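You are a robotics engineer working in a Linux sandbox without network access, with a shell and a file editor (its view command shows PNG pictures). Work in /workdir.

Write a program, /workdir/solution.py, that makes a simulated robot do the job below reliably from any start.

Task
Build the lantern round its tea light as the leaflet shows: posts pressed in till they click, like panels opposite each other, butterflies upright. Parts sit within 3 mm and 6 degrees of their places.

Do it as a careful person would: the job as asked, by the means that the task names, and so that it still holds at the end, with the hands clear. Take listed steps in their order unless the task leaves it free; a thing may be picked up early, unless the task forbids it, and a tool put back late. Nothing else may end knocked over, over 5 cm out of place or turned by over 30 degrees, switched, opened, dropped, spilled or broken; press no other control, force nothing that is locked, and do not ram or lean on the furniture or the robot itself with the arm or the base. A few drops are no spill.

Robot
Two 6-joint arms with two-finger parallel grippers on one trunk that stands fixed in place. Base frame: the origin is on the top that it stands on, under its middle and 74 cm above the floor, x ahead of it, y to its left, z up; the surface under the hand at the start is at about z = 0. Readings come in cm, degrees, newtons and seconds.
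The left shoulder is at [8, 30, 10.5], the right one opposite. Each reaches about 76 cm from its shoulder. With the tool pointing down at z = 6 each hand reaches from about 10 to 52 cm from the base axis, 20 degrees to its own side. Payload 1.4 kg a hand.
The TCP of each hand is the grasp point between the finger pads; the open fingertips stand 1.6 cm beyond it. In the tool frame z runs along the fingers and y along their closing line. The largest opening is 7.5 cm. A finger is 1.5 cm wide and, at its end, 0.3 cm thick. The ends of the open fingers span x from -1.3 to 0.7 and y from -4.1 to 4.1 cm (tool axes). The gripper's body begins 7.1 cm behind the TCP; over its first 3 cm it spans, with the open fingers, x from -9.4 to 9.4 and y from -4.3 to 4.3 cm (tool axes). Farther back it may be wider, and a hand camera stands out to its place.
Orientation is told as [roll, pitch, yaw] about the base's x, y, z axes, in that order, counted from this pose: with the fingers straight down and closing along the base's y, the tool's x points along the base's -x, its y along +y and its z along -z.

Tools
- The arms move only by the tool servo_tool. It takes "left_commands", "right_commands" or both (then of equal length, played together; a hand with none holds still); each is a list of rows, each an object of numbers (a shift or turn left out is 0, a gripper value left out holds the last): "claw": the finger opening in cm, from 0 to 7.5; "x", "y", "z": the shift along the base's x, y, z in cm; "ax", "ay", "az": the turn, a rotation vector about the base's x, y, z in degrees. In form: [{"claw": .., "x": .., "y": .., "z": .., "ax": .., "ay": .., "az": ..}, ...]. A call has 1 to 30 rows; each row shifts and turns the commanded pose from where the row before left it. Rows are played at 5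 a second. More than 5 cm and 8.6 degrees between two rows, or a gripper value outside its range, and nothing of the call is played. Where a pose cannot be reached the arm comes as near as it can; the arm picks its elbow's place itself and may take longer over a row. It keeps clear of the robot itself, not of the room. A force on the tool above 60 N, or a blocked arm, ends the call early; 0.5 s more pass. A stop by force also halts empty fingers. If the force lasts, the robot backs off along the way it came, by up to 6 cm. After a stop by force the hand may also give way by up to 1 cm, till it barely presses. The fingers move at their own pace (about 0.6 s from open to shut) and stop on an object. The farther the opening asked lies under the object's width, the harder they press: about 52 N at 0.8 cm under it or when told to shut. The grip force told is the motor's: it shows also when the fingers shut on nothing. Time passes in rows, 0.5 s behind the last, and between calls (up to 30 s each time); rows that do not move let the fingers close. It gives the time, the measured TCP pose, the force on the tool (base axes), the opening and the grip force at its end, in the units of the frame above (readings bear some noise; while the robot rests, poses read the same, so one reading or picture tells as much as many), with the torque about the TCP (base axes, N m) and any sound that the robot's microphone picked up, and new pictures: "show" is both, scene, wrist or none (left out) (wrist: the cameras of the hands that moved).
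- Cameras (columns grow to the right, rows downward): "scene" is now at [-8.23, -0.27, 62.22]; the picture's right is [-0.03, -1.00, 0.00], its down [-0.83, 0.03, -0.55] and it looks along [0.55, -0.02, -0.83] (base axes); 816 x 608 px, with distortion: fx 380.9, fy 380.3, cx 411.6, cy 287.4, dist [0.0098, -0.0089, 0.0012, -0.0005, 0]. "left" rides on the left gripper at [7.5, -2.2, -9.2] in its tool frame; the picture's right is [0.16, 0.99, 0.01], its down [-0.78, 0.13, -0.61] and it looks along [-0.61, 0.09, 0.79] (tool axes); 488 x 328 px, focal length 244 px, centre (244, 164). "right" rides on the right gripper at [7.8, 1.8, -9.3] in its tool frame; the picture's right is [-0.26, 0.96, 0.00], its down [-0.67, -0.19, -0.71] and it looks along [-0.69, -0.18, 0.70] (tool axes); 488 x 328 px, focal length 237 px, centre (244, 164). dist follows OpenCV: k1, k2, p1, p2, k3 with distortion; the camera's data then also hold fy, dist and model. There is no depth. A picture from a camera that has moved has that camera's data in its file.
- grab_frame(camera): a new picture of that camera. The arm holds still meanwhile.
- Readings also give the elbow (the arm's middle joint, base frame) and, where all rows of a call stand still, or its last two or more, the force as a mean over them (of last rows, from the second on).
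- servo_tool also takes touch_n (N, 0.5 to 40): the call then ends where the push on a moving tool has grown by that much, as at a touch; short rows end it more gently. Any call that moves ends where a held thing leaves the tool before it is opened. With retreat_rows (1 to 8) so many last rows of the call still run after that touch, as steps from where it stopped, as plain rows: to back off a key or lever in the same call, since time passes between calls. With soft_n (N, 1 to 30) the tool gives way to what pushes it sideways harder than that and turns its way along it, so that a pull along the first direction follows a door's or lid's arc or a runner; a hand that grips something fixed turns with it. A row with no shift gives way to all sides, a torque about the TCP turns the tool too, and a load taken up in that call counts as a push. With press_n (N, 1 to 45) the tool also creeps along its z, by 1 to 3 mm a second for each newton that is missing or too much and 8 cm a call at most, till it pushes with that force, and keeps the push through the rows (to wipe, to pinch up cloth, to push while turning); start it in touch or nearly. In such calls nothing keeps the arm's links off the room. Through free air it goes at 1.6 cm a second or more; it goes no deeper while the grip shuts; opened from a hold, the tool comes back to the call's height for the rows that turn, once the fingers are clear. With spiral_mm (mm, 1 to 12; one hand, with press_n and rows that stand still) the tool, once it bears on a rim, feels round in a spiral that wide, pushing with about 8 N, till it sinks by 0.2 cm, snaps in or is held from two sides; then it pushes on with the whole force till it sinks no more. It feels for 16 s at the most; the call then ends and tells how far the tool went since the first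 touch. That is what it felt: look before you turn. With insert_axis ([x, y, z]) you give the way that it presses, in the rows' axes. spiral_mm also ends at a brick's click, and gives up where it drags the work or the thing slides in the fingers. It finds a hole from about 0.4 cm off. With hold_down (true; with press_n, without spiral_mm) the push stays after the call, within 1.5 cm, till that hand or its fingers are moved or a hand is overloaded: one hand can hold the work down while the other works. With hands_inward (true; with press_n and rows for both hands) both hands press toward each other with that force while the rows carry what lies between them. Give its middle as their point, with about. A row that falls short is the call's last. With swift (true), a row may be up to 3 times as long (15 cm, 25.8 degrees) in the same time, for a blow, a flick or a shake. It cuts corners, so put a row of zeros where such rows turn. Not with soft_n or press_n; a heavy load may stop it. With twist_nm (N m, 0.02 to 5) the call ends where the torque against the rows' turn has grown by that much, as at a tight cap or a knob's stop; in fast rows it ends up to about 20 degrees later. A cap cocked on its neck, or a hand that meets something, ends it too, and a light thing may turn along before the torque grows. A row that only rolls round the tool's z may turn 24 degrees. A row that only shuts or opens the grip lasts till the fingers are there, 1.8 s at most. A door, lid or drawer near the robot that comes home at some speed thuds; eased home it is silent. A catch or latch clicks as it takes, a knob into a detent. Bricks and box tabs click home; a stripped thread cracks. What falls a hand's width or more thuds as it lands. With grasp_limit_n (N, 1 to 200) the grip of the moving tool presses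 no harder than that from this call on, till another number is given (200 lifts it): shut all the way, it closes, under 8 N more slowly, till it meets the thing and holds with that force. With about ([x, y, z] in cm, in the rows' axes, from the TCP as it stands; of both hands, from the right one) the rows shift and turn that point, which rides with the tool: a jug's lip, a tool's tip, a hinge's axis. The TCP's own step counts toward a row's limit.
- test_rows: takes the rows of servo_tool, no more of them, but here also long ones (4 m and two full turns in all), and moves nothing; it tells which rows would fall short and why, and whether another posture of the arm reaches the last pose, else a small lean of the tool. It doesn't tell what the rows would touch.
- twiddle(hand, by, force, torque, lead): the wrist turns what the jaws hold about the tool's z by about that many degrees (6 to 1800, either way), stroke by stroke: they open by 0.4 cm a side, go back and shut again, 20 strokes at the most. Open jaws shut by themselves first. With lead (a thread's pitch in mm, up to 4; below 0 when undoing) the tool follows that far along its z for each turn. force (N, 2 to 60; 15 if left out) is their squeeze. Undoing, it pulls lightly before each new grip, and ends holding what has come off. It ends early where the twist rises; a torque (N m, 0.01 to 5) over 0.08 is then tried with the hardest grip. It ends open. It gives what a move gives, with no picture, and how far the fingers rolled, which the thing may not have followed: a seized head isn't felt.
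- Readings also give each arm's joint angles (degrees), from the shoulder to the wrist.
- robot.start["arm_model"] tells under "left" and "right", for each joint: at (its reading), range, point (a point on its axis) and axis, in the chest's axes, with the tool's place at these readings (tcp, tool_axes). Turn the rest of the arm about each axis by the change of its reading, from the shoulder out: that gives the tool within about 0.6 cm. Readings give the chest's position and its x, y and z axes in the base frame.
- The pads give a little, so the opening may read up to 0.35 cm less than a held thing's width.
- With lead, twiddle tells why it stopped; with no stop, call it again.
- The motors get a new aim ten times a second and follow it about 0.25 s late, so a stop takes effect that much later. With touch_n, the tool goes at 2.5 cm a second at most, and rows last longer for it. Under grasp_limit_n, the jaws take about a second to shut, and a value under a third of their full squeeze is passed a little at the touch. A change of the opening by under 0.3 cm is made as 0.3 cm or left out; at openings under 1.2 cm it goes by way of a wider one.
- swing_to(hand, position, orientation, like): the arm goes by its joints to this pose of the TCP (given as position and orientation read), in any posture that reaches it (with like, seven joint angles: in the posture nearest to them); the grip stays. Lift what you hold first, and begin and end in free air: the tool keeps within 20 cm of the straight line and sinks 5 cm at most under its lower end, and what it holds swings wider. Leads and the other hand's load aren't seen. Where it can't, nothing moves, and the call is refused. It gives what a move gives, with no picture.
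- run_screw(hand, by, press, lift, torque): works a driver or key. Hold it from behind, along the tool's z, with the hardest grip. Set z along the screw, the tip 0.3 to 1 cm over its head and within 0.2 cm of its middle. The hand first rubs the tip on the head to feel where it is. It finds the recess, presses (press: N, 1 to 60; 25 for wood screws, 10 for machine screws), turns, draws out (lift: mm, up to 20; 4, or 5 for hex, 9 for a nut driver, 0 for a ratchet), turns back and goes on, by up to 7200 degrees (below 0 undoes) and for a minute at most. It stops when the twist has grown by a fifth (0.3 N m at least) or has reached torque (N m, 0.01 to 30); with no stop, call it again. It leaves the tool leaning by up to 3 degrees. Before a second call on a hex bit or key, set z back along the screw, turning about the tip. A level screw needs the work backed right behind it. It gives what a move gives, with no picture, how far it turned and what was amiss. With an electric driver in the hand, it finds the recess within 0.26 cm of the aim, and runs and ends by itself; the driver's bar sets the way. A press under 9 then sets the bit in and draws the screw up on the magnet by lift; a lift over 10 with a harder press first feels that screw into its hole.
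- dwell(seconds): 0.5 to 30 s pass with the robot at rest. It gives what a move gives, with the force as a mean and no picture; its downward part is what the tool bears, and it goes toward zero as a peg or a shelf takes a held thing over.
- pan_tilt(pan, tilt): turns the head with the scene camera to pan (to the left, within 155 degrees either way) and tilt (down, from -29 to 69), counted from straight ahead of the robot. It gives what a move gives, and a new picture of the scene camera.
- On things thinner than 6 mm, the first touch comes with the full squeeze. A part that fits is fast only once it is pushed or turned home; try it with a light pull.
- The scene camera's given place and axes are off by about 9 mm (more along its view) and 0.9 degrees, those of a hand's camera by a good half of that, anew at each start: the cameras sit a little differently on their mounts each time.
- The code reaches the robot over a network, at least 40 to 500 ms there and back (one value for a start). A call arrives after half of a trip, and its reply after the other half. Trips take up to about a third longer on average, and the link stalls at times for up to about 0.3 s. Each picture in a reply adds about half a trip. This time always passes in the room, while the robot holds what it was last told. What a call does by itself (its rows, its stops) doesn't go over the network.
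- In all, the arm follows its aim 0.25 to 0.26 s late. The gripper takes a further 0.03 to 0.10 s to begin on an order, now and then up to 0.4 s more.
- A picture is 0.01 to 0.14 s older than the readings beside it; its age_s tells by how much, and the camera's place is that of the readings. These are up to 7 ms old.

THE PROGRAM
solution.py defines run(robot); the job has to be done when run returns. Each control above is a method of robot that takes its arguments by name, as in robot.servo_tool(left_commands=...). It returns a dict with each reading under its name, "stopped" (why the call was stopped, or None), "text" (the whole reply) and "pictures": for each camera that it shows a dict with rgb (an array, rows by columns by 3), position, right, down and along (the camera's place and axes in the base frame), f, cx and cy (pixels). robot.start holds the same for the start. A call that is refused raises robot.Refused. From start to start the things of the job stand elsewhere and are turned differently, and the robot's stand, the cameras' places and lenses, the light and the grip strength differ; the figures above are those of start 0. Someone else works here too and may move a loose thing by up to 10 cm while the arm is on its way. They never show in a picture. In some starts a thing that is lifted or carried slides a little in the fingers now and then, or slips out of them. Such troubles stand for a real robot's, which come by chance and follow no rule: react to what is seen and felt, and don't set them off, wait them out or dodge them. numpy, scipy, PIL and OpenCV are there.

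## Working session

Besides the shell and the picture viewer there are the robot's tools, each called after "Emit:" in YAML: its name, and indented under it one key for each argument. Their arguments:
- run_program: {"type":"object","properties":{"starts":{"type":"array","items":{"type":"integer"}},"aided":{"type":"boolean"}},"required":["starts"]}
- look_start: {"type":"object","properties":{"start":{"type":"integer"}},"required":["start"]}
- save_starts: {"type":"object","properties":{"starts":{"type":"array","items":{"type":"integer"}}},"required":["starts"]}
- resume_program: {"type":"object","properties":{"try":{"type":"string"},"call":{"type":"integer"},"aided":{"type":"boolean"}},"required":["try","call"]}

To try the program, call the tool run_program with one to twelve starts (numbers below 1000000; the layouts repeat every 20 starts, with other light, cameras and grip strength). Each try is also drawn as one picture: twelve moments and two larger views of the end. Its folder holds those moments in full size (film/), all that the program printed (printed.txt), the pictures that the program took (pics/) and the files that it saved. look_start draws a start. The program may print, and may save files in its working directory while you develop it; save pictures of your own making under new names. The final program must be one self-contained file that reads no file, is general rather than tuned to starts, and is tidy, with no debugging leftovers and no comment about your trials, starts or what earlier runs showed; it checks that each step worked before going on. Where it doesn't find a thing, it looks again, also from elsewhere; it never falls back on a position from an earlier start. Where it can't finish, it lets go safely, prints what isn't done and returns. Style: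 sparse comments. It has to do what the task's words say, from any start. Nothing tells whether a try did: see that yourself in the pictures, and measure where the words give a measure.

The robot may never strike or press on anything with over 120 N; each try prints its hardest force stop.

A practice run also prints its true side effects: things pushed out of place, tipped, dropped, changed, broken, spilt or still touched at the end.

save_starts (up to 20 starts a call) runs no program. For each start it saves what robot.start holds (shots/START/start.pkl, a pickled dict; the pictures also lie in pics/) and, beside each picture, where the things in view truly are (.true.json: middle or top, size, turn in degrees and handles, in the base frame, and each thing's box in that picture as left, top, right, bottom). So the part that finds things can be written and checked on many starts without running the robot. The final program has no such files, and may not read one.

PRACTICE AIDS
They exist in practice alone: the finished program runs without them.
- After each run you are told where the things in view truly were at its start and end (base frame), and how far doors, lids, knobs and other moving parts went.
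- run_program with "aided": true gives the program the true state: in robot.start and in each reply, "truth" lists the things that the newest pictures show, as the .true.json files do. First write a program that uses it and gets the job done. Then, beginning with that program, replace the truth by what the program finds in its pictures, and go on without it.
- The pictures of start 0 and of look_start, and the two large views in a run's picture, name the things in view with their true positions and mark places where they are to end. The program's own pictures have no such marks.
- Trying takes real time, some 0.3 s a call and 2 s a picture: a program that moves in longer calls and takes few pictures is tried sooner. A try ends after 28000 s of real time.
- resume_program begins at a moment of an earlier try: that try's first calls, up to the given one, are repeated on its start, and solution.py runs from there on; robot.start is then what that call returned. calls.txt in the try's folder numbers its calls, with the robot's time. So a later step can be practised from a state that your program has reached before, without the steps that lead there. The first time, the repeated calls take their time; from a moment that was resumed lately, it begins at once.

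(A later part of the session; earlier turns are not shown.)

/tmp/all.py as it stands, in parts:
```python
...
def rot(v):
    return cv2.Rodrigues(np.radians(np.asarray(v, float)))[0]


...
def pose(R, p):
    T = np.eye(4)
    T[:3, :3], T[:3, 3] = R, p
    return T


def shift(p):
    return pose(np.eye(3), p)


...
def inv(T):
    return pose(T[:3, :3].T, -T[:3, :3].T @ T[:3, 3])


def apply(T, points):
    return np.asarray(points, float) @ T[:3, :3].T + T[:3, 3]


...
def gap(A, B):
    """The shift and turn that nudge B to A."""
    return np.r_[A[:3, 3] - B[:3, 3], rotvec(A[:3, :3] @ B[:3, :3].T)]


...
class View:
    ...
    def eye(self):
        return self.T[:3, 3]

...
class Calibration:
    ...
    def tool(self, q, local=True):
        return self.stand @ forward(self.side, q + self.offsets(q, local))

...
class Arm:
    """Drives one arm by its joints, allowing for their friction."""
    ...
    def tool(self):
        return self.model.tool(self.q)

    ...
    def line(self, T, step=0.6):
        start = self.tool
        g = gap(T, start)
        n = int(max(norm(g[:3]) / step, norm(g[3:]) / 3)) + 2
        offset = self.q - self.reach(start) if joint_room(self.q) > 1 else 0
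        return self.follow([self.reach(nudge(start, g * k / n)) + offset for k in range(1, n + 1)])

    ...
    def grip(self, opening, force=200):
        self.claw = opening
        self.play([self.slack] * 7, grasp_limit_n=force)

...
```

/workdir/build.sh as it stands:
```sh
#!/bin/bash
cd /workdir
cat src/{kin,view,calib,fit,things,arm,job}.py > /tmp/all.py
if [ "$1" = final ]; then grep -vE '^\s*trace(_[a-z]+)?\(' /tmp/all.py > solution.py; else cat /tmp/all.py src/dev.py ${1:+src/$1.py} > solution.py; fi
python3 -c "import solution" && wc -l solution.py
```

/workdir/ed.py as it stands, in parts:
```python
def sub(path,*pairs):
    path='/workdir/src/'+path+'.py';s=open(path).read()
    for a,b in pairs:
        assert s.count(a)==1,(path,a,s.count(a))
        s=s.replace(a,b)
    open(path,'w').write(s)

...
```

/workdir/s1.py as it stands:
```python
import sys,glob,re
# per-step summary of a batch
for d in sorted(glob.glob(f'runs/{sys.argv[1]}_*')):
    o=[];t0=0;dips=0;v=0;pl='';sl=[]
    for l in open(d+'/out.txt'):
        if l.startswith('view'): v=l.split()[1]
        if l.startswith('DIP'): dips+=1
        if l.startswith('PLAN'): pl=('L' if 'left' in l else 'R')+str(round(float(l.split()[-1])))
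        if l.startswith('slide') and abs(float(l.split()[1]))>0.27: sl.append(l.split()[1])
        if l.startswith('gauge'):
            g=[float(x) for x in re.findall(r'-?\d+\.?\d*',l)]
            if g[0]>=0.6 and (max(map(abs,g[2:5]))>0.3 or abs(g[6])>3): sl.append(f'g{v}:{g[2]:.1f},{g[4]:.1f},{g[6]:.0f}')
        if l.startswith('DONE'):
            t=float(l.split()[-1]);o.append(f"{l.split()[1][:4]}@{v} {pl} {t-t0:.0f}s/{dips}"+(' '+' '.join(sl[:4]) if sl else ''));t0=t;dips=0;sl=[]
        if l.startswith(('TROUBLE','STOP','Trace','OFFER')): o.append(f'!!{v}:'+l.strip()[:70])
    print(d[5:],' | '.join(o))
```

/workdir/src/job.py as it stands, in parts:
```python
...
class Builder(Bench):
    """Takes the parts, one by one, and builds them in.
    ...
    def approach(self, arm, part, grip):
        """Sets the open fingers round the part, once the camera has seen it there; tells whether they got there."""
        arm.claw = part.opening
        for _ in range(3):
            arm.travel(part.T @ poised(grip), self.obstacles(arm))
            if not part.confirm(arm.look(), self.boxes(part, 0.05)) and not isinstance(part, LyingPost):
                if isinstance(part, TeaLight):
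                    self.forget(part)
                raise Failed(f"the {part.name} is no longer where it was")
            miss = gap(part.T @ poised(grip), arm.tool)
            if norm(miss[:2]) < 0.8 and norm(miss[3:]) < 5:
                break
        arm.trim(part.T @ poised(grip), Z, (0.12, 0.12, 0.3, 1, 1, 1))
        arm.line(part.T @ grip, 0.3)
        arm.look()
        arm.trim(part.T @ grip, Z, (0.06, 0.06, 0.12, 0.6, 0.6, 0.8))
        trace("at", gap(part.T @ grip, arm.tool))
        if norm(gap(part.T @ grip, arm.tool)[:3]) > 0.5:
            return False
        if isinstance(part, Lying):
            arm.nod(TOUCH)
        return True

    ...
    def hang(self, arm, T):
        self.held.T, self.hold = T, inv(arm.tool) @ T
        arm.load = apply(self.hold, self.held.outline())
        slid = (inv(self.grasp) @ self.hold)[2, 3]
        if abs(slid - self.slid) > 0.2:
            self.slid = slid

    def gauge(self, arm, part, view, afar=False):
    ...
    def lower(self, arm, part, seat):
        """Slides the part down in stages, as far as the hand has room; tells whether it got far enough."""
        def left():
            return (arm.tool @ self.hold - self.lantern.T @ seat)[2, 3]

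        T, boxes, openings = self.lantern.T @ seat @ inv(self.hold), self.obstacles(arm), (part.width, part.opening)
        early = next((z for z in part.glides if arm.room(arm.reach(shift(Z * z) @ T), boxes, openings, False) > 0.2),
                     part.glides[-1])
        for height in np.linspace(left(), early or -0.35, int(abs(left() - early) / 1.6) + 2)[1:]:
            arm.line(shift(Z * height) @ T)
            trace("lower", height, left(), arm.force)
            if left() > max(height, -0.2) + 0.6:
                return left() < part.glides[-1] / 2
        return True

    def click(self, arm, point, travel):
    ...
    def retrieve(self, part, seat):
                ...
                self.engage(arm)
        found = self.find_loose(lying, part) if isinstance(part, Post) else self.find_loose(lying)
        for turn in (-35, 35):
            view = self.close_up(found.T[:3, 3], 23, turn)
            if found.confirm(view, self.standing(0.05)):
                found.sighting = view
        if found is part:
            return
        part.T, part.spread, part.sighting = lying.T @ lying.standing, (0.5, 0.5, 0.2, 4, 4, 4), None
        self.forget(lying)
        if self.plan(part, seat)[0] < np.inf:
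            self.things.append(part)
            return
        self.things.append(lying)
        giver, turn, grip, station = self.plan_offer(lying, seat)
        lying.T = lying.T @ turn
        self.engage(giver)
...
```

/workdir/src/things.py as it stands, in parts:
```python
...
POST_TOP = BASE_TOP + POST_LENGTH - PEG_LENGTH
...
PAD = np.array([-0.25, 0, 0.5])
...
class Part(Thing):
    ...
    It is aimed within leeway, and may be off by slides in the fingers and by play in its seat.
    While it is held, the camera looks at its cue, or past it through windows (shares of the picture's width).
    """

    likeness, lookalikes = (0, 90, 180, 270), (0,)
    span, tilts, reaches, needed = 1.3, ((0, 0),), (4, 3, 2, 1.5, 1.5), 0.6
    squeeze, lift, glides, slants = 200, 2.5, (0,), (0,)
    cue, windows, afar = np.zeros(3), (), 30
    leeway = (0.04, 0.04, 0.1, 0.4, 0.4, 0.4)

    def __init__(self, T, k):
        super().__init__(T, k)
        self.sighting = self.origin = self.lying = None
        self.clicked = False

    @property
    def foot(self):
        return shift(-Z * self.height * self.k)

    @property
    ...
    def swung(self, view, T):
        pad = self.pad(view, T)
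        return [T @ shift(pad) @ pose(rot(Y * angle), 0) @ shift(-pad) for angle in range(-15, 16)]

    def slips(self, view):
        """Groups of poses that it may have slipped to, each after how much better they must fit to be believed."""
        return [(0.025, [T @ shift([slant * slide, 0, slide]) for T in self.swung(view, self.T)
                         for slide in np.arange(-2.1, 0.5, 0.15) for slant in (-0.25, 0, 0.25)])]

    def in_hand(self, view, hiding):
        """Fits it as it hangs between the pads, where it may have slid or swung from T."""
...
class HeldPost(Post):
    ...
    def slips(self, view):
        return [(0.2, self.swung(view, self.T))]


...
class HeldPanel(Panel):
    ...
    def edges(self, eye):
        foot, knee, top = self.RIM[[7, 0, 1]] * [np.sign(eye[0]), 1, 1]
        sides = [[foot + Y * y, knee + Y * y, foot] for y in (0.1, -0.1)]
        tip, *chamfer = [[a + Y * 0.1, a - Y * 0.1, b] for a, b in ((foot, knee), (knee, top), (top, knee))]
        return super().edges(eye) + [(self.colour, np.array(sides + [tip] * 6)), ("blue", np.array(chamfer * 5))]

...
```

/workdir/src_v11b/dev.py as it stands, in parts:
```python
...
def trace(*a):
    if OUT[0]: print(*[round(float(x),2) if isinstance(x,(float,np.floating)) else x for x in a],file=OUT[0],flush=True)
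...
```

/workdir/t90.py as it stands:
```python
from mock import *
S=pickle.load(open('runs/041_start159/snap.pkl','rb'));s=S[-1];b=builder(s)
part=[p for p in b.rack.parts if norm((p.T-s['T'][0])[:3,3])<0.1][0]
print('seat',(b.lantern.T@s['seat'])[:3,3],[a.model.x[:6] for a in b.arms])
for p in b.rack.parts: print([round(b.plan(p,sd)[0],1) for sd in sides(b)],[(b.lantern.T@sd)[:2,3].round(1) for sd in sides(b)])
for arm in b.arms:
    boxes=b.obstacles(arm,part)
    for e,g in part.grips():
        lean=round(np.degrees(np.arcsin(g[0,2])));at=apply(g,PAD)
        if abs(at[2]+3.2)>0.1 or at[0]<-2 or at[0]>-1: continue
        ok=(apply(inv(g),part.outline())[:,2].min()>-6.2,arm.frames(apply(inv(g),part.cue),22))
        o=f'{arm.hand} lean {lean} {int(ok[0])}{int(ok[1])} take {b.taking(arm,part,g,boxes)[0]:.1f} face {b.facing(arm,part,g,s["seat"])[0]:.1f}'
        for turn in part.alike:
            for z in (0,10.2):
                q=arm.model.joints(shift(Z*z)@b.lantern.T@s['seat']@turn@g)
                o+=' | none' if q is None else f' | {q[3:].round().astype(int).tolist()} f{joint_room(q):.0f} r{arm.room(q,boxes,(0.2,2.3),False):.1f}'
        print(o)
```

View /workdir/v/a.png

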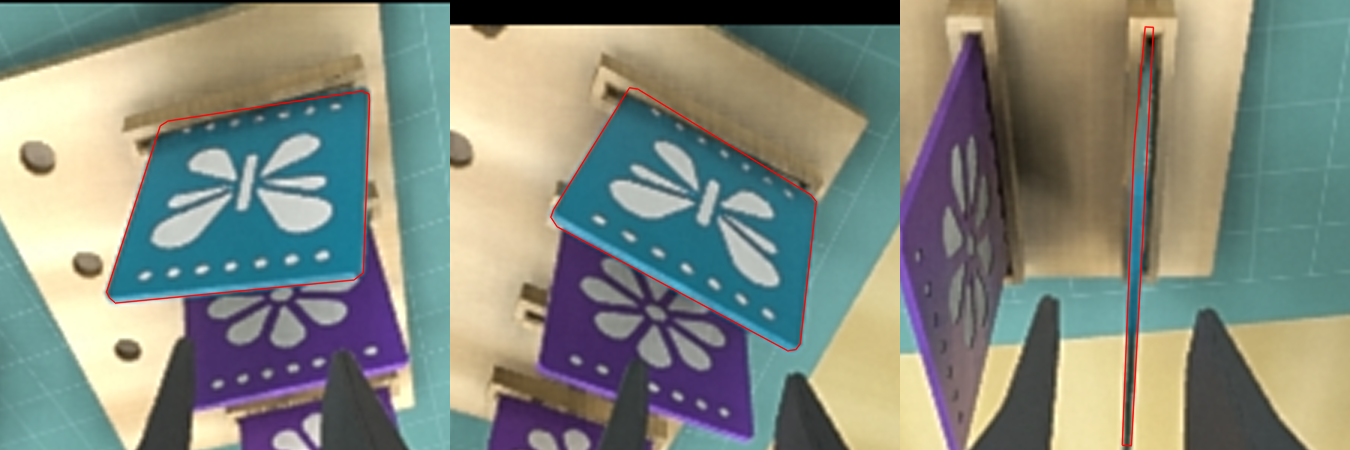

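```bash
cd /workdir && cat > e201.py <<'EOF'
from ed import *
sub('things',
('np.array(sides + [tip] * 6)','np.array(sides + [tip] * 16)'),
('''    def slips(self, view):
        slid = [self.T @ shift(Z * z) for z in np.arange(-2.4, 1.5, 0.06)]
        return [(0.025, slid), (0.09, [swung for T in slid for swung in self.swung(view, T)])]
''','''    def slips(self, view):
        """With its foot hidden in the grooves, it is apt to look swung."""
        slid = [self.T @ shift(Z * z) for z in np.arange(-2.4, 1.5, 0.06)]
        dipped = (self.T @ self.foot)[2, 3] < POST_TOP * self.k - 0.2
        return [(0.025, slid), (0.15 if dipped else 0.05, [swung for T in slid for swung in self.swung(view, T)])]
'''),
('''    leeway = (0.04, 0.04, 0.1, 0.4, 0.4, 0.4)

    def __init__(self, T, k):''','''    leeway = (0.04, 0.04, 0.1, 0.4, 0.4, 0.4)
    ASKEW = (0.5, 0.5, 0.2, 4, 4, 4)

    def __init__(self, T, k):'''))
sub('job',
('lying.T @ lying.standing, (0.5, 0.5, 0.2, 4, 4, 4), None','lying.T @ lying.standing, part.ASKEW, None'),
('''        slid = (inv(self.grasp) @ self.hold)[2, 3]
        if abs(slid - self.slid) > 0.2:
            self.slid = slid
''','''        slid, swing = gap(inv(self.grasp) @ self.hold, np.eye(4))[[2, 4]]
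        if isinstance(self.held, Panel) and abs(swing) > 1.6:
            self.grasp, self.slid = self.hold, 0.0
        elif abs(slid - self.slid) > 0.2:
            self.slid = slid
'''),
('''        """Slides the part down in stages, as far as the hand has room; tells whether it got far enough."""
        def left():
            return (arm.tool @ self.hold - self.lantern.T @ seat)[2, 3]
''','''        """Slides the part down in stages, as far as the hand has room; tells whether it got far enough.

        A panel that binds is held more lightly, so that its grooves can turn it straight.
        """
        def left():
            return (arm.tool @ self.hold - self.lantern.T @ seat)[2, 3]

        def sinks(height):
            arm.line(shift(Z * height) @ T)
            trace("lower", height, left(), arm.force)
            return left() < max(height, -0.2) + 0.6
'''),
('''            arm.line(shift(Z * height) @ T)
            trace("lower", height, left(), arm.force)
            if left() > max(height, -0.2) + 0.6:
                return left() < part.glides[-1] / 2
        return True
''','''            if sinks(height):
                continue
            if not part.glides[-1] / 2 < left() < part.rise - 2:
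                return left() < part.glides[-1] / 2
            sinks(left() + 0.7)
            arm.grip(0, 5)
            freed = sinks(height)
            arm.grip(0)
            if not freed:
                return False
        return True
'''),
('''        arm.line(part.T @ grip, 0.3)
        (self.rack.parts if''','''        arm.line(part.T @ grip, 0.3)
        if isinstance(part, Panel):
            part.spread = part.ASKEW
        (self.rack.parts if'''))
EOF
python3 e201.py; cat src/dev.py src/off1.py src/snap.py; timeout 300 python3 t90.py | head -12
```

```text
import pickle,time,traceback
np.set_printoptions(linewidth=250,suppress=True,precision=2)
LOG=[];OUT=[None];PUSH=[];JOB=[None]
def trace(*a):
    if OUT[0]: print(*[round(float(x),2) if isinstance(x,(float,np.floating)) else x for x in a],file=OUT[0],flush=True)
_vi=View.__init__
def _init(self,p): _vi(self,p);self.pic=p
View.__init__=_init
_bi=Bench.__init__
def _binit(self,r): JOB[0]=self;_bi(self,r)
Bench.__init__=_binit
def trace_view(arm,v):
    j=JOB[0];th=[(type(t).__name__,t.name,t.T.copy(),t.k,w.name) for w in j.things for t in (w,*w.parts)]
    o=dict(pic=v.pic,T=v.T,things=th,hold=getattr(j,'hold',None),located=v.located)
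    if arm: o.update(hand=arm.hand,mount=arm.model.mount,open=arm.opening,q=arm.q,truth=arm.reply.get('truth'))
    LOG.append(o);trace('view',len(LOG)-1,arm.hand if arm else 'scene',v.located,arm.reply['t'] if arm else '')
def trace_push(arm,f):
    PUSH.append((arm.side,arm.aim,arm.q,arm.force,arm.reply[arm.hand+'_moment'],f))
    trace('push',f,arm.force,arm.tool[:3,3],[l for l in arm.reply['text'].split('\n') if l.startswith('heard')])
_run=run
def run(robot):
    OUT[0]=open('out.txt','w');t=time.process_time()
    try: _run(robot)
    except Exception: trace(traceback.format_exc());print(traceback.format_exc()[-150:])
    finally: trace('cpu',time.process_time()-t);pickle.dump(LOG,open('log.pkl','wb'));pickle.dump(PUSH,open('push.pkl','wb'))
PLAYS=[];_play=Arm.play
def _pl(self,aims,way=(),**o):
    import sys
    q=self.q;r=_play(self,aims,way,**o)
    PLAYS.append((self.side,sys._getframe(1).f_code.co_name,self.reply['t'],q,self.q,np.array(aims[-4:]),self.lead.copy(),self.breakaway.copy(),len(LOG)));return r
Arm.play=_pl
_run2=run
def run(robot):
    _run2(robot);pickle.dump(PLAYS,open('plays.pkl','wb'))


# practice fixture: the posts are taken off their planned grip, unknown to the program
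_appr=Builder.approach;_take=Builder.take;RNG=[];LIE=[None]
def _approach(self,arm,part,grip):
    if not RNG: RNG.append(np.random.default_rng(int(abs(self.robot.start['left_position'][0])*1000)))
    LIE[0]=None
    if isinstance(part,Post) and part.origin is None:
        r=RNG[0]
        for _ in range(20):
            pad=apply(grip,PAD);up=r.choice([r.uniform(0,1),r.uniform(1,2.5),-pad[2]+r.uniform(-0.3,0.5)])
            g=shift([r.uniform(-0.45,0.45),0,up])@shift(pad)@pose(rot(Y*r.uniform(-5,5)),0)@shift(-pad)@grip
            if self.strain(arm,[part.T@g,part.T@poised(g),shift(Z*4.2)@part.T@g],self.obstacles(arm,part),[part.opening])<np.inf: break
        else: g=grip
        ok=_appr(self,arm,part,g)
        if ok:
            trace('LIE',gap(grip@inv(g)@part.foot,part.foot));LIE[0]=part.T;part.T=arm.tool@inv(grip)
        return ok
    return _appr(self,arm,part,grip)
def _tk(self,arm,part,grip):
    try: _take(self,arm,part,grip)
    finally:
        if LIE[0] is not None: part.origin=LIE[0]
Builder.approach=_approach;Builder.take=_tk
_steps=Builder.steps
Builder.steps=lambda self: islice(_steps(self),5)


# practice aid: saves the planner's state before each choice
import copy
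SNAP=[];_choose=Builder.choose
def _ch(self,parts,seat):
    SNAP.append(dict(seat=seat,name=parts[0].name,T=[p.T for p in parts],busy=self.busy.hand,view=len(LOG),
        things=[(type(t).__name__,t.name,t.T.copy(),t.k,w.name) for w in self.things for t in (w,*w.parts)],
        arms=[dict(hand=a.hand,q=a.q,lead=a.lead.copy(),refused=list(a.refused),opening=a.opening,claw=a.claw,pic=a.lens.pic,model=copy.deepcopy(vars(a.model))) for a in self.arms]))
    pickle.dump(SNAP,open('snap.pkl','wb'))
    return _choose(self,parts,seat)
Builder.choose=_ch
seat [28.68 -5.09  9.45] [array([-0.2 ,  0.52,  0.08,  0.9 , -1.05,  1.56]), array([-0.49,  0.25,  0.03, -0.52,  0.44,  2.15])]
[np.float64(4.6), inf, np.float64(6.9), inf] [array([24.1,  0.4]), array([23.7, -4.7]), array([28.7, -5.1]), array([29.1, -0.1])]
[np.float64(4.3), inf, np.float64(6.6), inf] [array([24.1,  0.4]), array([23.7, -4.7]), array([28.7, -5.1]), array([29.1, -0.1])]
left lean 2 11 take 0.7 face 7.4 | [70, 88, -79] f18 r0.1 | [96, 88, -80] f-8 r5.5 | [69, 92, 94] f19 r0.0 | [95, 92, 94] f-7 r5.5
left lean 10 11 take 0.7 face 8.6 | [69, 80, -82] f19 r0.3 | [94, 80, -83] f-6 r5.4 | [72, 100, 98] f16 r0.4 | [99, 100, 97] f-11 r5.5
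left lean 16 11 take 0.7 face 9.0 | [68, 74, -85] f20 r-0.1 | [94, 74, -85] f-6 r5.4 | [75, 106, 101] f13 r0.1 | [102, 106, 100] f-14 r5.4
left lean 22 11 take 0.7 face 9.4 | [68, 68, -87] f20 r-0.4 | [93, 68, -88] f-5 r5.4 | [78, 111, 104] f10 r-0.3 | [106, 111, 103] f-18 r5.4
left lean 29 11 take 0.7 face 9.8 | [68, 61, -91] f20 r-0.5 | [93, 61, -91] f-5 r5.4 | [82, 118, 107] f6 r-0.5 | [112, 118, 107] f-24 r5.5
left lean 36 11 take 0.7 face 10.3 | [69, 54, -94] f19 r-0.4 | [93, 54, -94] f-5 r5.5 | [87, 124, 112] f1 r-0.4 | none
left lean 44 11 take 0.7 face 11.8 | [71, 46, -99] f17 r-0.5 | [95, 46, -99] f-7 r5.5 | [94, 130, 118] f-6 r-0.5 | none
right lean 2 11 take inf face inf | [65, 89, -174] f-56 r0.1 | [88, 89, -174] f-56 r5.5 | [63, 89, 5] f25 r0.1 | [87, 89, 5] f1 r5.5
right lean 10 10 take inf face 3.6 | [75, 88, -175] f-57 r0.3 | [99, 88, -175] f-57 r5.4 | [54, 90, 6] f34 r0.4 | [77, 90, 5] f11 r5.4
```

```bash
cd /workdir && ./build.sh snap
```

```text
2414 solution.py
```

Emit:
run_program:
  starts: [159,19,39,158]

```text
start 159: the program ran to its end; ended at 849 s after 428 calls; force stops 0; side effects: none; picture: runs/042_start159/film.png
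truly, at the start (base frame, cm): square lantern base middle [25.6, -2.0, 0.1], turned 131.0 degrees; teal butterfly panel middle [23.1, 17.2, 4.3], turned -104.0 degrees; purple flower panel middle [26.9, 16.3, 4.3], turned -104.0 degrees; teal butterfly panel middle [30.7, 15.4, 4.3], turned -104.0 degrees; purple flower panel middle [34.6, 14.4, 4.3], turned -104.0 degrees; white wax tea light middle [18.2, -26.8, 1.0], turned 145.0 degrees; lantern roof middle [28.8, -24.0, 2.9], turned 83.0 degrees; grooved post middle [21.3, 10.7, 4.3], turned 98.0 degrees; grooved post middle [25.1, 9.8, 4.3], turned 78.0 degrees; grooved post middle [28.9, 8.9, 4.3], turned -176.0 degrees; grooved post middle [32.7, 7.9, 4.3], turned -74.0 degrees; lantern leaflet middle [51.3, -9.1, 12.3], turned -86.0 degrees; roof board middle [25.5, -23.7, -0.3], turned -97.0 degrees; panel rack middle [28.1, 13.7, 0.3], turned -104.0 degrees; pink napkin middle [21.5, -56.6, 0.8], its own corners [[17.3, -59.1, -0.8], [13.0, -52.3, -0.8], [19.4, -45.2, -0.8], [31.2, -66.8, -0.8]], 32% lying open
truly, at the end (base frame, cm): square lantern base middle [25.6, -2.0, 0.1], turned 131.0 degrees; teal butterfly panel middle [27.9, -4.7, 4.6], turned -139.0 degrees; purple flower panel middle [22.9, -4.3, 4.6], turned -49.0 degrees; teal butterfly panel middle [23.2, 0.7, 4.6], turned -139.0 degrees; purple flower panel middle [28.3, 0.3, 4.6], turned -49.0 degrees; lantern roof middle [25.6, -2.1, 11.0], turned 131.0 degrees; grooved post middle [26.0, 3.0, 4.3], turned 131.0 degrees; grooved post middle [30.6, -2.4, 4.3], turned 40.0 degrees; grooved post middle [20.6, -1.6, 4.3], turned -140.0 degrees; grooved post middle [25.2, -7.0, 4.3], turned -139.0 degrees; pink napkin middle [21.5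, -56.6, 0.8], its own corners [[17.3, -59.1, -0.8], [13.0, -52.3, -0.8], [19.4, -45.2, -0.8], [31.2, -66.8, -0.8]], 32% lying open; roof board middle [25.5, -23.7, -0.3], turned -97.0 degrees; panel rack middle [28.1, 13.7, 0.3], turned -104.0 degrees; lantern leaflet middle [51.3, -9.1, 12.3], turned -86.0 degrees
The lantern is built.

start 19: the program ran to its end; ended at 886 s after 484 calls; force stops 0; side effects: none; picture: runs/042_start19/film.png
truly, at the start (base frame, cm): square lantern base middle [25.6, -2.0, 0.1], turned 131.0 degrees; teal butterfly panel middle [23.1, 17.2, 4.3], turned -104.0 degrees; purple flower panel middle [26.9, 16.3, 4.3], turned -104.0 degrees; teal butterfly panel middle [30.7, 15.4, 4.3], turned -104.0 degrees; purple flower panel middle [34.6, 14.4, 4.3], turned -104.0 degrees; white wax tea light middle [18.2, -26.8, 1.0], turned 145.0 degrees; lantern roof middle [28.8, -24.0, 2.9], turned 83.0 degrees; grooved post middle [21.3, 10.7, 4.3], turned 98.0 degrees; grooved post middle [25.1, 9.8, 4.3], turned 78.0 degrees; grooved post middle [28.9, 8.9, 4.3], turned -176.0 degrees; grooved post middle [32.7, 7.9, 4.3], turned -74.0 degrees; lantern leaflet middle [48.8, -8.6, 12.3], turned -94.0 degrees; roof board middle [25.5, -23.7, -0.3], turned -97.0 degrees; panel rack middle [28.1, 13.7, 0.3], turned -104.0 degrees; pink napkin middle [21.5, -56.6, 0.8], its own corners [[17.3, -59.1, -0.8], [13.0, -52.3, -0.8], [19.4, -45.2, -0.8], [31.2, -66.8, -0.8]], 32% lying open
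truly, at the end (base frame, cm): square lantern base middle [25.7, -2.0, 0.1], turned 131.0 degrees; teal butterfly panel middle [22.9, -4.3, 4.6], turned -50.0 degrees; teal butterfly panel middle [28.4, 0.2, 4.6], turned -50.0 degrees; purple flower panel middle [23.4, 0.7, 4.6], turned -139.0 degrees; white wax tea light middle [25.6, -2.1, 1.3], turned -140.0 degrees; lantern roof middle [25.7, -2.1, 11.0], turned 130.0 degrees; grooved post middle [26.1, 3.0, 4.3], turned 130.0 degrees; grooved post middle [30.7, -2.4, 4.3], turned 41.0 degrees; grooved post middle [25.3, -7.0, 4.3], turned 130.0 degrees; grooved post middle [20.6, -1.6, 4.3], turned -49.0 degrees; pink napkin middle [21.5, -56.6, 0.8], its own corners [[17.3, -59.1, -0.8], [13.0, -52.3, -0.8], [19.4, -45.2, -0.8], [31.2, -66.8, -0.8]], 32% lying open; roof board middle [25.5, -23.7, -0.3], turned -97.0 degrees; panel rack middle [28.1, 13.7, 0.3], turned -104.0 degrees; lantern leaflet middle [48.8, -8.6, 12.3], turned -94.0 degrees
The lantern is built.

start 39: the program ran to its end; ended at 832 s after 419 calls; force stops 0; side effects: none; picture: runs/042_start39/film.png
truly, at the start (base frame, cm): square lantern base middle [25.6, -2.0, 0.1], turned 131.0 degrees; teal butterfly panel middle [23.1, 17.2, 4.3], turned -104.0 degrees; purple flower panel middle [26.9, 16.3, 4.3], turned -104.0 degrees; teal butterfly panel middle [30.7, 15.4, 4.3], turned -104.0 degrees; purple flower panel middle [34.6, 14.4, 4.3], turned -104.0 degrees; white wax tea light middle [18.2, -26.8, 1.0], turned 145.0 degrees; lantern roof middle [28.8, -24.0, 2.9], turned 83.0 degrees; grooved post middle [21.3, 10.7, 4.3], turned 98.0 degrees; grooved post middle [25.1, 9.8, 4.3], turned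 78.0 degrees; grooved post middle [28.9, 8.9, 4.3], turned -176.0 degrees; grooved post middle [32.7, 7.9, 4.3], turned -74.0 degrees; lantern leaflet middle [49.9, -9.0, 12.3], turned -91.0 degrees; roof board middle [25.5, -23.7, -0.3], turned -97.0 degrees; panel rack middle [28.1, 13.7, 0.3], turned -104.0 degrees; pink napkin middle [21.5, -56.6, 0.8], its own corners [[17.3, -59.1, -0.8], [13.0, -52.3, -0.8], [19.4, -45.2, -0.8], [31.2, -66.8, -0.8]], 32% lying open
truly, at the end (base frame, cm): square lantern base middle [25.6, -2.0, 0.1], turned 131.0 degrees; teal butterfly panel middle [28.0, -4.8, 4.6], turned -139.0 degrees; purple flower panel middle [22.9, -4.4, 4.6], turned -49.0 degrees; teal butterfly panel middle [23.3, 0.7, 4.6], turned -139.0 degrees; purple flower panel middle [28.3, 0.4, 4.6], turned -49.0 degrees; lantern roof middle [25.6, -2.1, 11.0], turned 131.0 degrees; grooved post middle [25.9, 3.0, 4.3], turned 131.0 degrees; grooved post middle [30.6, -2.4, 4.3], turned 42.0 degrees; grooved post middle [25.3, -7.1, 4.3], turned 131.0 degrees; grooved post middle [20.6, -1.7, 4.3], turned -49.0 degrees; pink napkin middle [21.5, -56.6, 0.8], its own corners [[17.3, -59.1, -0.8], [13.0, -52.3, -0.8], [19.4, -45.2, -0.8], [31.2, -66.8, -0.8]], 32% lying open; roof board middle [25.5, -23.7, -0.3], turned -97.0 degrees; panel rack middle [28.1, 13.7, 0.3], turned -104.0 degrees; lantern leaflet middle [49.9, -9.0, 12.3], turned -91.0 degrees
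The lantern is built.

start 158: the program ran to its end; ended at 774 s after 419 calls; force stops 0; side effects: none; picture: runs/042_start158/film.png
truly, at the start (base frame, cm): square lantern base middle [27.1, 5.2, 0.4], turned 138.0 degrees; teal butterfly panel middle [20.4, 25.3, 4.7], turned -104.0 degrees; purple flower panel middle [24.4, 24.3, 4.7], turned -104.0 degrees; teal butterfly panel middle [32.3, 22.3, 4.7], turned -104.0 degrees; purple flower panel middle [28.4, 23.3, 4.7], turned -104.0 degrees; white wax tea light middle [18.7, -15.1, 1.3], turned 81.0 degrees; lantern roof middle [30.5, -15.7, 2.9], turned 154.0 degrees; grooved post middle [18.5, 18.5, 4.7], turned 147.0 degrees; grooved post middle [22.4, 17.5, 4.7], turned -158.0 degrees; grooved post middle [26.4, 16.5, 4.7], turned -55.0 degrees; grooved post middle [30.4, 15.5, 4.7], turned -97.0 degrees; panel rack middle [25.6, 21.6, 0.5], turned -104.0 degrees; lantern leaflet middle [49.9, -6.0, 11.8], turned -97.0 degrees; roof board middle [22.1, -19.2, 0.0], turned -106.0 degrees; pink napkin middle [21.5, -50.7, 0.9], its own corners [[17.3, -53.3, -0.6], [12.8, -46.6, -0.6], [19.1, -39.3, -0.6], [31.4, -60.5, -0.6]], 32% lying open
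truly, at the end (base frame, cm): square lantern base middle [27.2, 5.0, 0.4], turned 138.0 degrees; teal butterfly panel middle [29.6, 7.8, 5.1], turned -42.0 degrees; purple flower panel middle [30.0, 2.5, 5.1], turned -132.0 degrees; teal butterfly panel middle [24.6, 2.3, 5.1], turned -42.0 degrees; purple flower panel middle [24.4, 7.5, 5.1], turned -132.0 degrees; lantern roof middle [27.3, 5.0, 11.7], turned 137.0 degrees; grooved post middle [26.9, 10.3, 4.8], turned 137.0 degrees; grooved post middle [21.9, 4.8, 4.8], turned -132.0 degrees; grooved post middle [27.4, -0.2, 4.8], turned -43.0 degrees; grooved post middle [32.4, 5.3, 4.8], turned -132.0 degrees; pink napkin middle [21.5, -50.7, 0.9], its own corners [[17.3, -53.3, -0.6], [12.8, -46.6, -0.6], [19.1, -39.3, -0.6], [31.4, -60.5, -0.6]], 32% lying open; panel rack middle [25.6, 21.6, 0.5], turned -104.0 degrees; roof board middle [22.1, -19.2, 0.0], turned -106.0 degrees; lantern leaflet middle [49.9, -6.0, 11.8], turned -97.0 degrees
The lantern is built.
```

```bash
cd /workdir && cp -r src src_v12 && python3 s1.py 042 | cut -c1-220; for s in 159 19 39 158; do echo == $s; awk '/PLAN teal/{f=1} f' runs/042_start$s/out.txt | grep -E '^(PLAN|DIP|TROUBLE|lower -|SEATED)' | cut -c1-110; done
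```

```text
042_start158 tea@18 R3 92s/1 | post@31 L15 89s/1 | post@39 L15 53s/1 | post@51 L15 81s/1 | post@61 L15 77s/2 | teal@69 L16 88s/1 | teal@78 L16 61s/1 | purp@86 L16 81s/1 g83:0.1,-0.5,-0 | purp@94 L16 80s/1 | roof@106 R18 
042_start159 tea@17 R3 91s/1 g15:-0.3,-1.3,14 | post@31 L15 110s/2 | post@40 L15 65s/1 | post@50 L15 67s/1 | post@61 L15 69s/1 | teal@69 L16 98s/1 | teal@77 L16 81s/1 | purp@86 L16 106s/1 | purp@96 L16 78s/1 | roof@108 R
042_start19 tea@17 R3 87s/1 | post@31 L15 101s/1 | post@41 L22 85s/2 | post@52 L15 107s/2 | post@60 L15 55s/1 | teal@69 L10 95s/1 | teal@77 L10 76s/1 | purp@86 R29 124s/1 | purp@97 R22 77s/1 | roof@112 R10 70s/1
042_start39 tea@18 R3 89s/1 | post@30 L15 96s/1 | post@38 L22 52s/1 | post@47 L15 70s/1 | post@55 L15 60s/1 | teal@64 L22 116s/1 | teal@73 L22 112s/1 | purp@83 L16 81s/1 | purp@91 L16 67s/1 | roof@109 R10 81s/1
== 159
PLAN teal panel 4.68 left [-0.38  0.   -1.79] 16.0
DIP teal panel 0 [  0.26  -0.62  -9.89 -25.03   4.19  -1.54] [-0.5  1.3 -1.1]
lower -0.35 -0.01 [ 1.  -0.9  7.7]
SEATED teal panel None 0.88 28 [-0.   -0.02  0.   -0.    0.   -0.01]
PLAN teal panel 6.59 left [-0.38  0.   -1.79] 16.0
DIP teal panel 0 [  0.66  -1.07  -8.74 -12.7    0.01  -1.41] [-0.6  0.5 -1.5]
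lower -0.35 0.06 [ 3.  -3.   4.5]
SEATED teal panel None 0.91 29 [ 0.   -0.08  0.   -0.   -0.    0.31]
PLAN purple panel 2.69 left [-0.38  0.   -1.79] 16.0
DIP purple panel 0 [ 1.78  0.2  -7.    2.86 14.77 -0.95] [-0.3  0.8  0.5]
lower -0.35 -0.13 [-0.3 -0.5  1.6]
SEATED purple panel None 0.91 30 [ 0.   -0.03  0.   -0.   -0.    0.39]
PLAN purple panel 2.42 left [-0.38  0.   -1.79] 16.0
DIP purple panel 0 [ 0.31  0.13 -6.88  3.22 13.93 -0.13] [-0.9  1.6 -1. ]
lower -0.35 -0.05 [0.  0.2 3.1]
SEATED purple panel None 0.9 36 [ 0.    0.05  0.02  0.01  0.   -0.21]
PLAN roof 1.07 right [-0.33  0.   -0.48] 10.0
DIP roof 0 [-0.07  0.23 -5.29 -1.09 12.02 -1.65] [-0.7  0.2 -1.8]
lower -0.35 0.06 [2.  2.5 4. ]
SEATED roof None 0.86 284 [-0.03  0.01  0.   -0.06 -0.06 -0.23]
== 19
PLAN teal panel 3.85 left [-1.53  0.   -1.75] 10.0
DIP teal panel 0 [-0.51 -0.21 -8.93 -2.3  19.66  0.78] [-1.4  1.8 -1.6]
lower -0.35 0.09 [-0.6  0.5  6.2]
SEATED teal panel None 0.92 36 [ 0.   -0.12  0.   -0.   -0.    0.31]
PLAN teal panel 4.04 left [-1.53  0.   -1.75] 10.0
DIP teal panel 0 [ 0.26  0.07 -7.82  3.96 18.38 -0.88] [-1.3  1.9 -1.5]
lower -0.35 -0.04 [ 0.5 -0.8  3.4]
SEATED teal panel None 0.92 36 [-0.    0.03  0.01  0.   -0.    0.03]
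PLAN purple panel 5.72 right [-0.46  0.   -1.88] 29.0
DIP purple panel 0 [-0.26 -0.34 -9.42 -9.41 26.01 -2.4 ] [-0.7 -1.9 -1.2]
lower -0.35 0.44 [-0.6 -0.2 11.6]
SEATED purple panel None 0.86 19 [-0.   -0.02  0.01 -0.   -0.   -0.09]
PLAN purple panel 4.44 right [-0.42  0.   -1.83] 22.0
DIP purple panel 0 [-0.18 -0.03 -9.26 -3.25 22.44  0.57] [ 0.5 -1.2 -0.1]
lower -0.35 -0.01 [0.3 0.7 5.8]
SEATED purple panel None 0.89 24 [ 0.    0.04  0.    0.   -0.   -0.6 ]
PLAN roof 1.09 right [-0.33  0.   -0.48] 10.0
DIP roof 0 [-1.09 -0.17 -6.3  -2.46 17.76  3.33] [-2.5 -2.6 -1.6]
lower -0.35 -0.0 [2.8 3.1 3.2]
SEATED roof None 0.89 345 [-0.04  0.04  0.   -0.31  0.23 -0.12]
== 39
PLAN teal panel 4.4 left [-0.42  0.   -2.83] 22.0
DIP teal panel 0 [  1.53  -0.36 -10.21 -24.11   0.05  -0.01] [-0.6  2.  -2.1]
lower -0.35 -0.1 [ 0.4 -1.5  5.3]
SEATED teal panel None 0.9 27 [-0.    0.02  0.01  0.   -0.    0.36]
PLAN teal panel 6.47 left [-0.42  0.   -2.83] 22.0
DIP teal panel 0 [  0.75  -1.15  -7.96 -16.95   2.84   1.19] [-1.8  2.7 -2.1]
lower -0.35 0.01 [ 0.6 -1.1  2.6]
SEATED teal panel None 0.9 26 [ 0.   -0.03  0.   -0.   -0.    0.33]
PLAN purple panel 2.56 left [-0.38  0.   -1.79] 16.0
DIP purple panel 0 [-0.16 -0.21 -6.54  2.18 15.72 -1.38] [ 0.6 -0.6  1.1]
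lower -0.35 -0.04 [0.4 0.  4.8]
SEATED purple panel None 0.9 28 [ 0.   -0.04  0.   -0.   -0.    0.72]
PLAN purple panel 2.38 left [-0.38  0.   -1.79] 16.0
DIP purple panel 0 [-0.61  0.08 -5.93  5.1  17.1   3.59] [ 0.  -0.6 -0.1]
lower -0.35 0.33 [ 0.  -1.8  9.2]
SEATED purple panel None 0.88 30 [ 0.    0.07  0.03  0.    0.   -0.34]
PLAN roof 1.13 right [-0.33  0.   -0.48] 10.0
DIP roof 0 [-0.11 -0.23 -6.1  -4.5  14.83 -0.54] [-1.1 -1.  -0.1]
lower -0.35 -0.0 [3.3 3.2 3.6]
SEATED roof None 0.92 317 [-0.02 -0.    0.   -0.09 -0.06 -0.09]
== 158
PLAN teal panel 2.84 left [-0.38  0.   -1.79] 16.0
DIP teal panel 0 [  0.62   0.16 -10.18   2.86  21.39  -0.99] [-1.8  2.  -1.7]
lower -0.35 -0.01 [ 0.1 -0.9  4.8]
SEATED teal panel None 0.91 31 [ 0.   -0.1   0.   -0.   -0.    0.22]
PLAN teal panel 2.09 left [-0.38  0.   -1.79] 16.0
DIP teal panel 0 [-0.58 -0.38 -7.03  2.35 18.62  0.09] [-0.2  1.4 -2.5]
lower -0.35 0.03 [ 0.4 -1.1  5.6]
SEATED teal panel None 0.93 41 [-0.    0.04  0.02 -0.01 -0.    0.38]
PLAN purple panel 4.85 left [-0.38  0.   -2.79] 16.0
DIP purple panel 0 [ -1.    -0.79  -8.67 -27.43   5.22   2.79] [-0.6  1.5 -2. ]
lower -0.35 -0.08 [ 0.3 -1.2  6.8]
SEATED purple panel None 0.93 39 [ 0.    0.08  0.04  0.06  0.   -0.51]
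PLAN purple panel 6.34 left [-0.38  0.   -2.79] 16.0
DIP purple panel 0 [  1.03  -1.42  -9.42 -25.88  -0.91   0.87] [-0.5 -0.3 -1.1]
lower -0.35 0.01 [ 1.7 -0.3  4. ]
SEATED purple panel None 0.91 31 [-0.   -0.03  0.   -0.    0.   -0.  ]
PLAN roof 2.22 right [-0.39  0.   -0.57] 18.0
DIP roof 0 [ 0.66 -0.02 -6.69 -1.99 15.19 -2.49] [-0.3 -0.2 -0.7]
lower -0.35 0.04 [1.6 4.4 4.3]
SEATED roof None 0.95 366 [ 0.11 -0.    0.   -0.16  0.03 -0.28]
```

View /workdir/runs/042_start158/film.png

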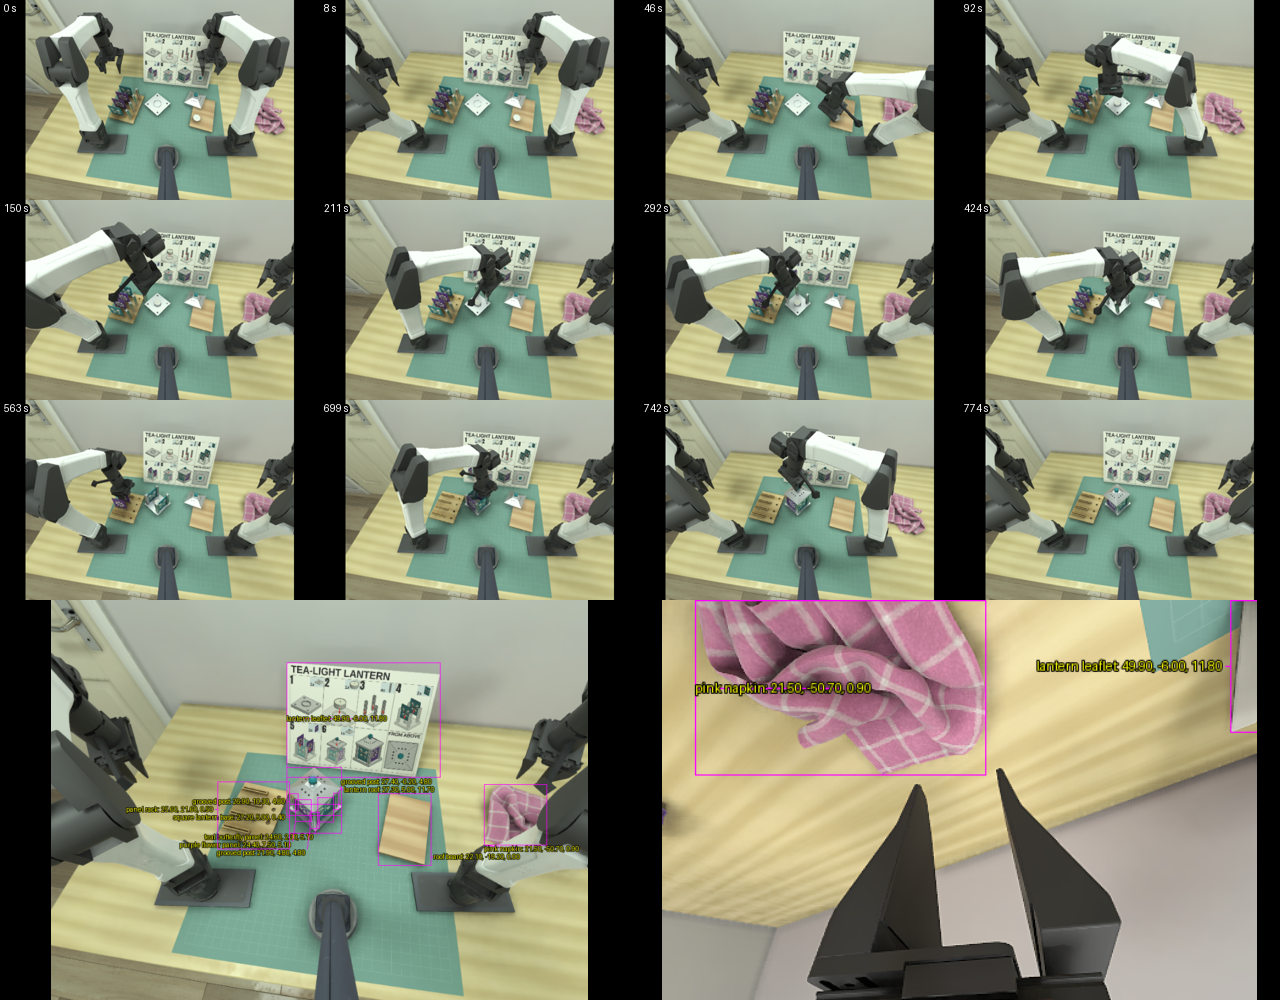

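```bash
cd /workdir && cat > src/skew1.py <<'EOF'


# practice fixture: panels are taken swung, unknown to the program, or are lowered with a false hold
_appr=Builder.approach;_take=Builder.take;_lower=Builder.lower;RNG=[];LIE=[None];N=[0];DONE=[]
def _approach(self,arm,part,grip):
    if not RNG: RNG.append(np.random.default_rng(int(abs(self.robot.start['left_position'][0])*1000)))
    LIE[0]=None
    if isinstance(part,Panel) and part.origin is None:
        N[0]+=1
        if N[0]%2:
            r=RNG[0];pad=apply(grip,PAD);a=r.choice([-1,1])*r.uniform(2.3,5)
            g=shift(pad)@pose(rot(Y*a),0)@shift(-pad)@grip
            ok=_appr(self,arm,part,g)
            if ok:
                trace('LIE',a,gap(grip@inv(g)@part.foot,part.foot));LIE[0]=part.T;part.T=arm.tool@inv(grip)
            return ok
    return _appr(self,arm,part,grip)
def _tk(self,arm,part,grip):
    try: _take(self,arm,part,grip)
    finally:
        if LIE[0] is not None: part.origin=LIE[0]
def _lw(self,arm,part,seat):
    if isinstance(part,Panel) and N[0]%2==0 and part not in DONE:
        DONE.append(part);a=RNG[0].choice([-1,1])*RNG[0].uniform(3.5,6);trace('FALSE',a)
        self.hold=self.hold@part.foot@pose(rot(Y*a),0)@inv(part.foot)
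    r=_lower(self,arm,part,seat);trace('LOWERED',r,[l for l in arm.heard.split('\n') if l.startswith('heard')]);return r
_gr=Arm.grip
def _g(self,o,f=200): _gr(self,o,f);trace('grip',o,f,self.opening,self.reply[self.hand+'_gripper_force'],self.force)
Builder.approach=_approach;Builder.take=_tk;Builder.lower=_lw;Arm.grip=_g
EOF
./build.sh skew1
```

```text
2431 solution.py
```

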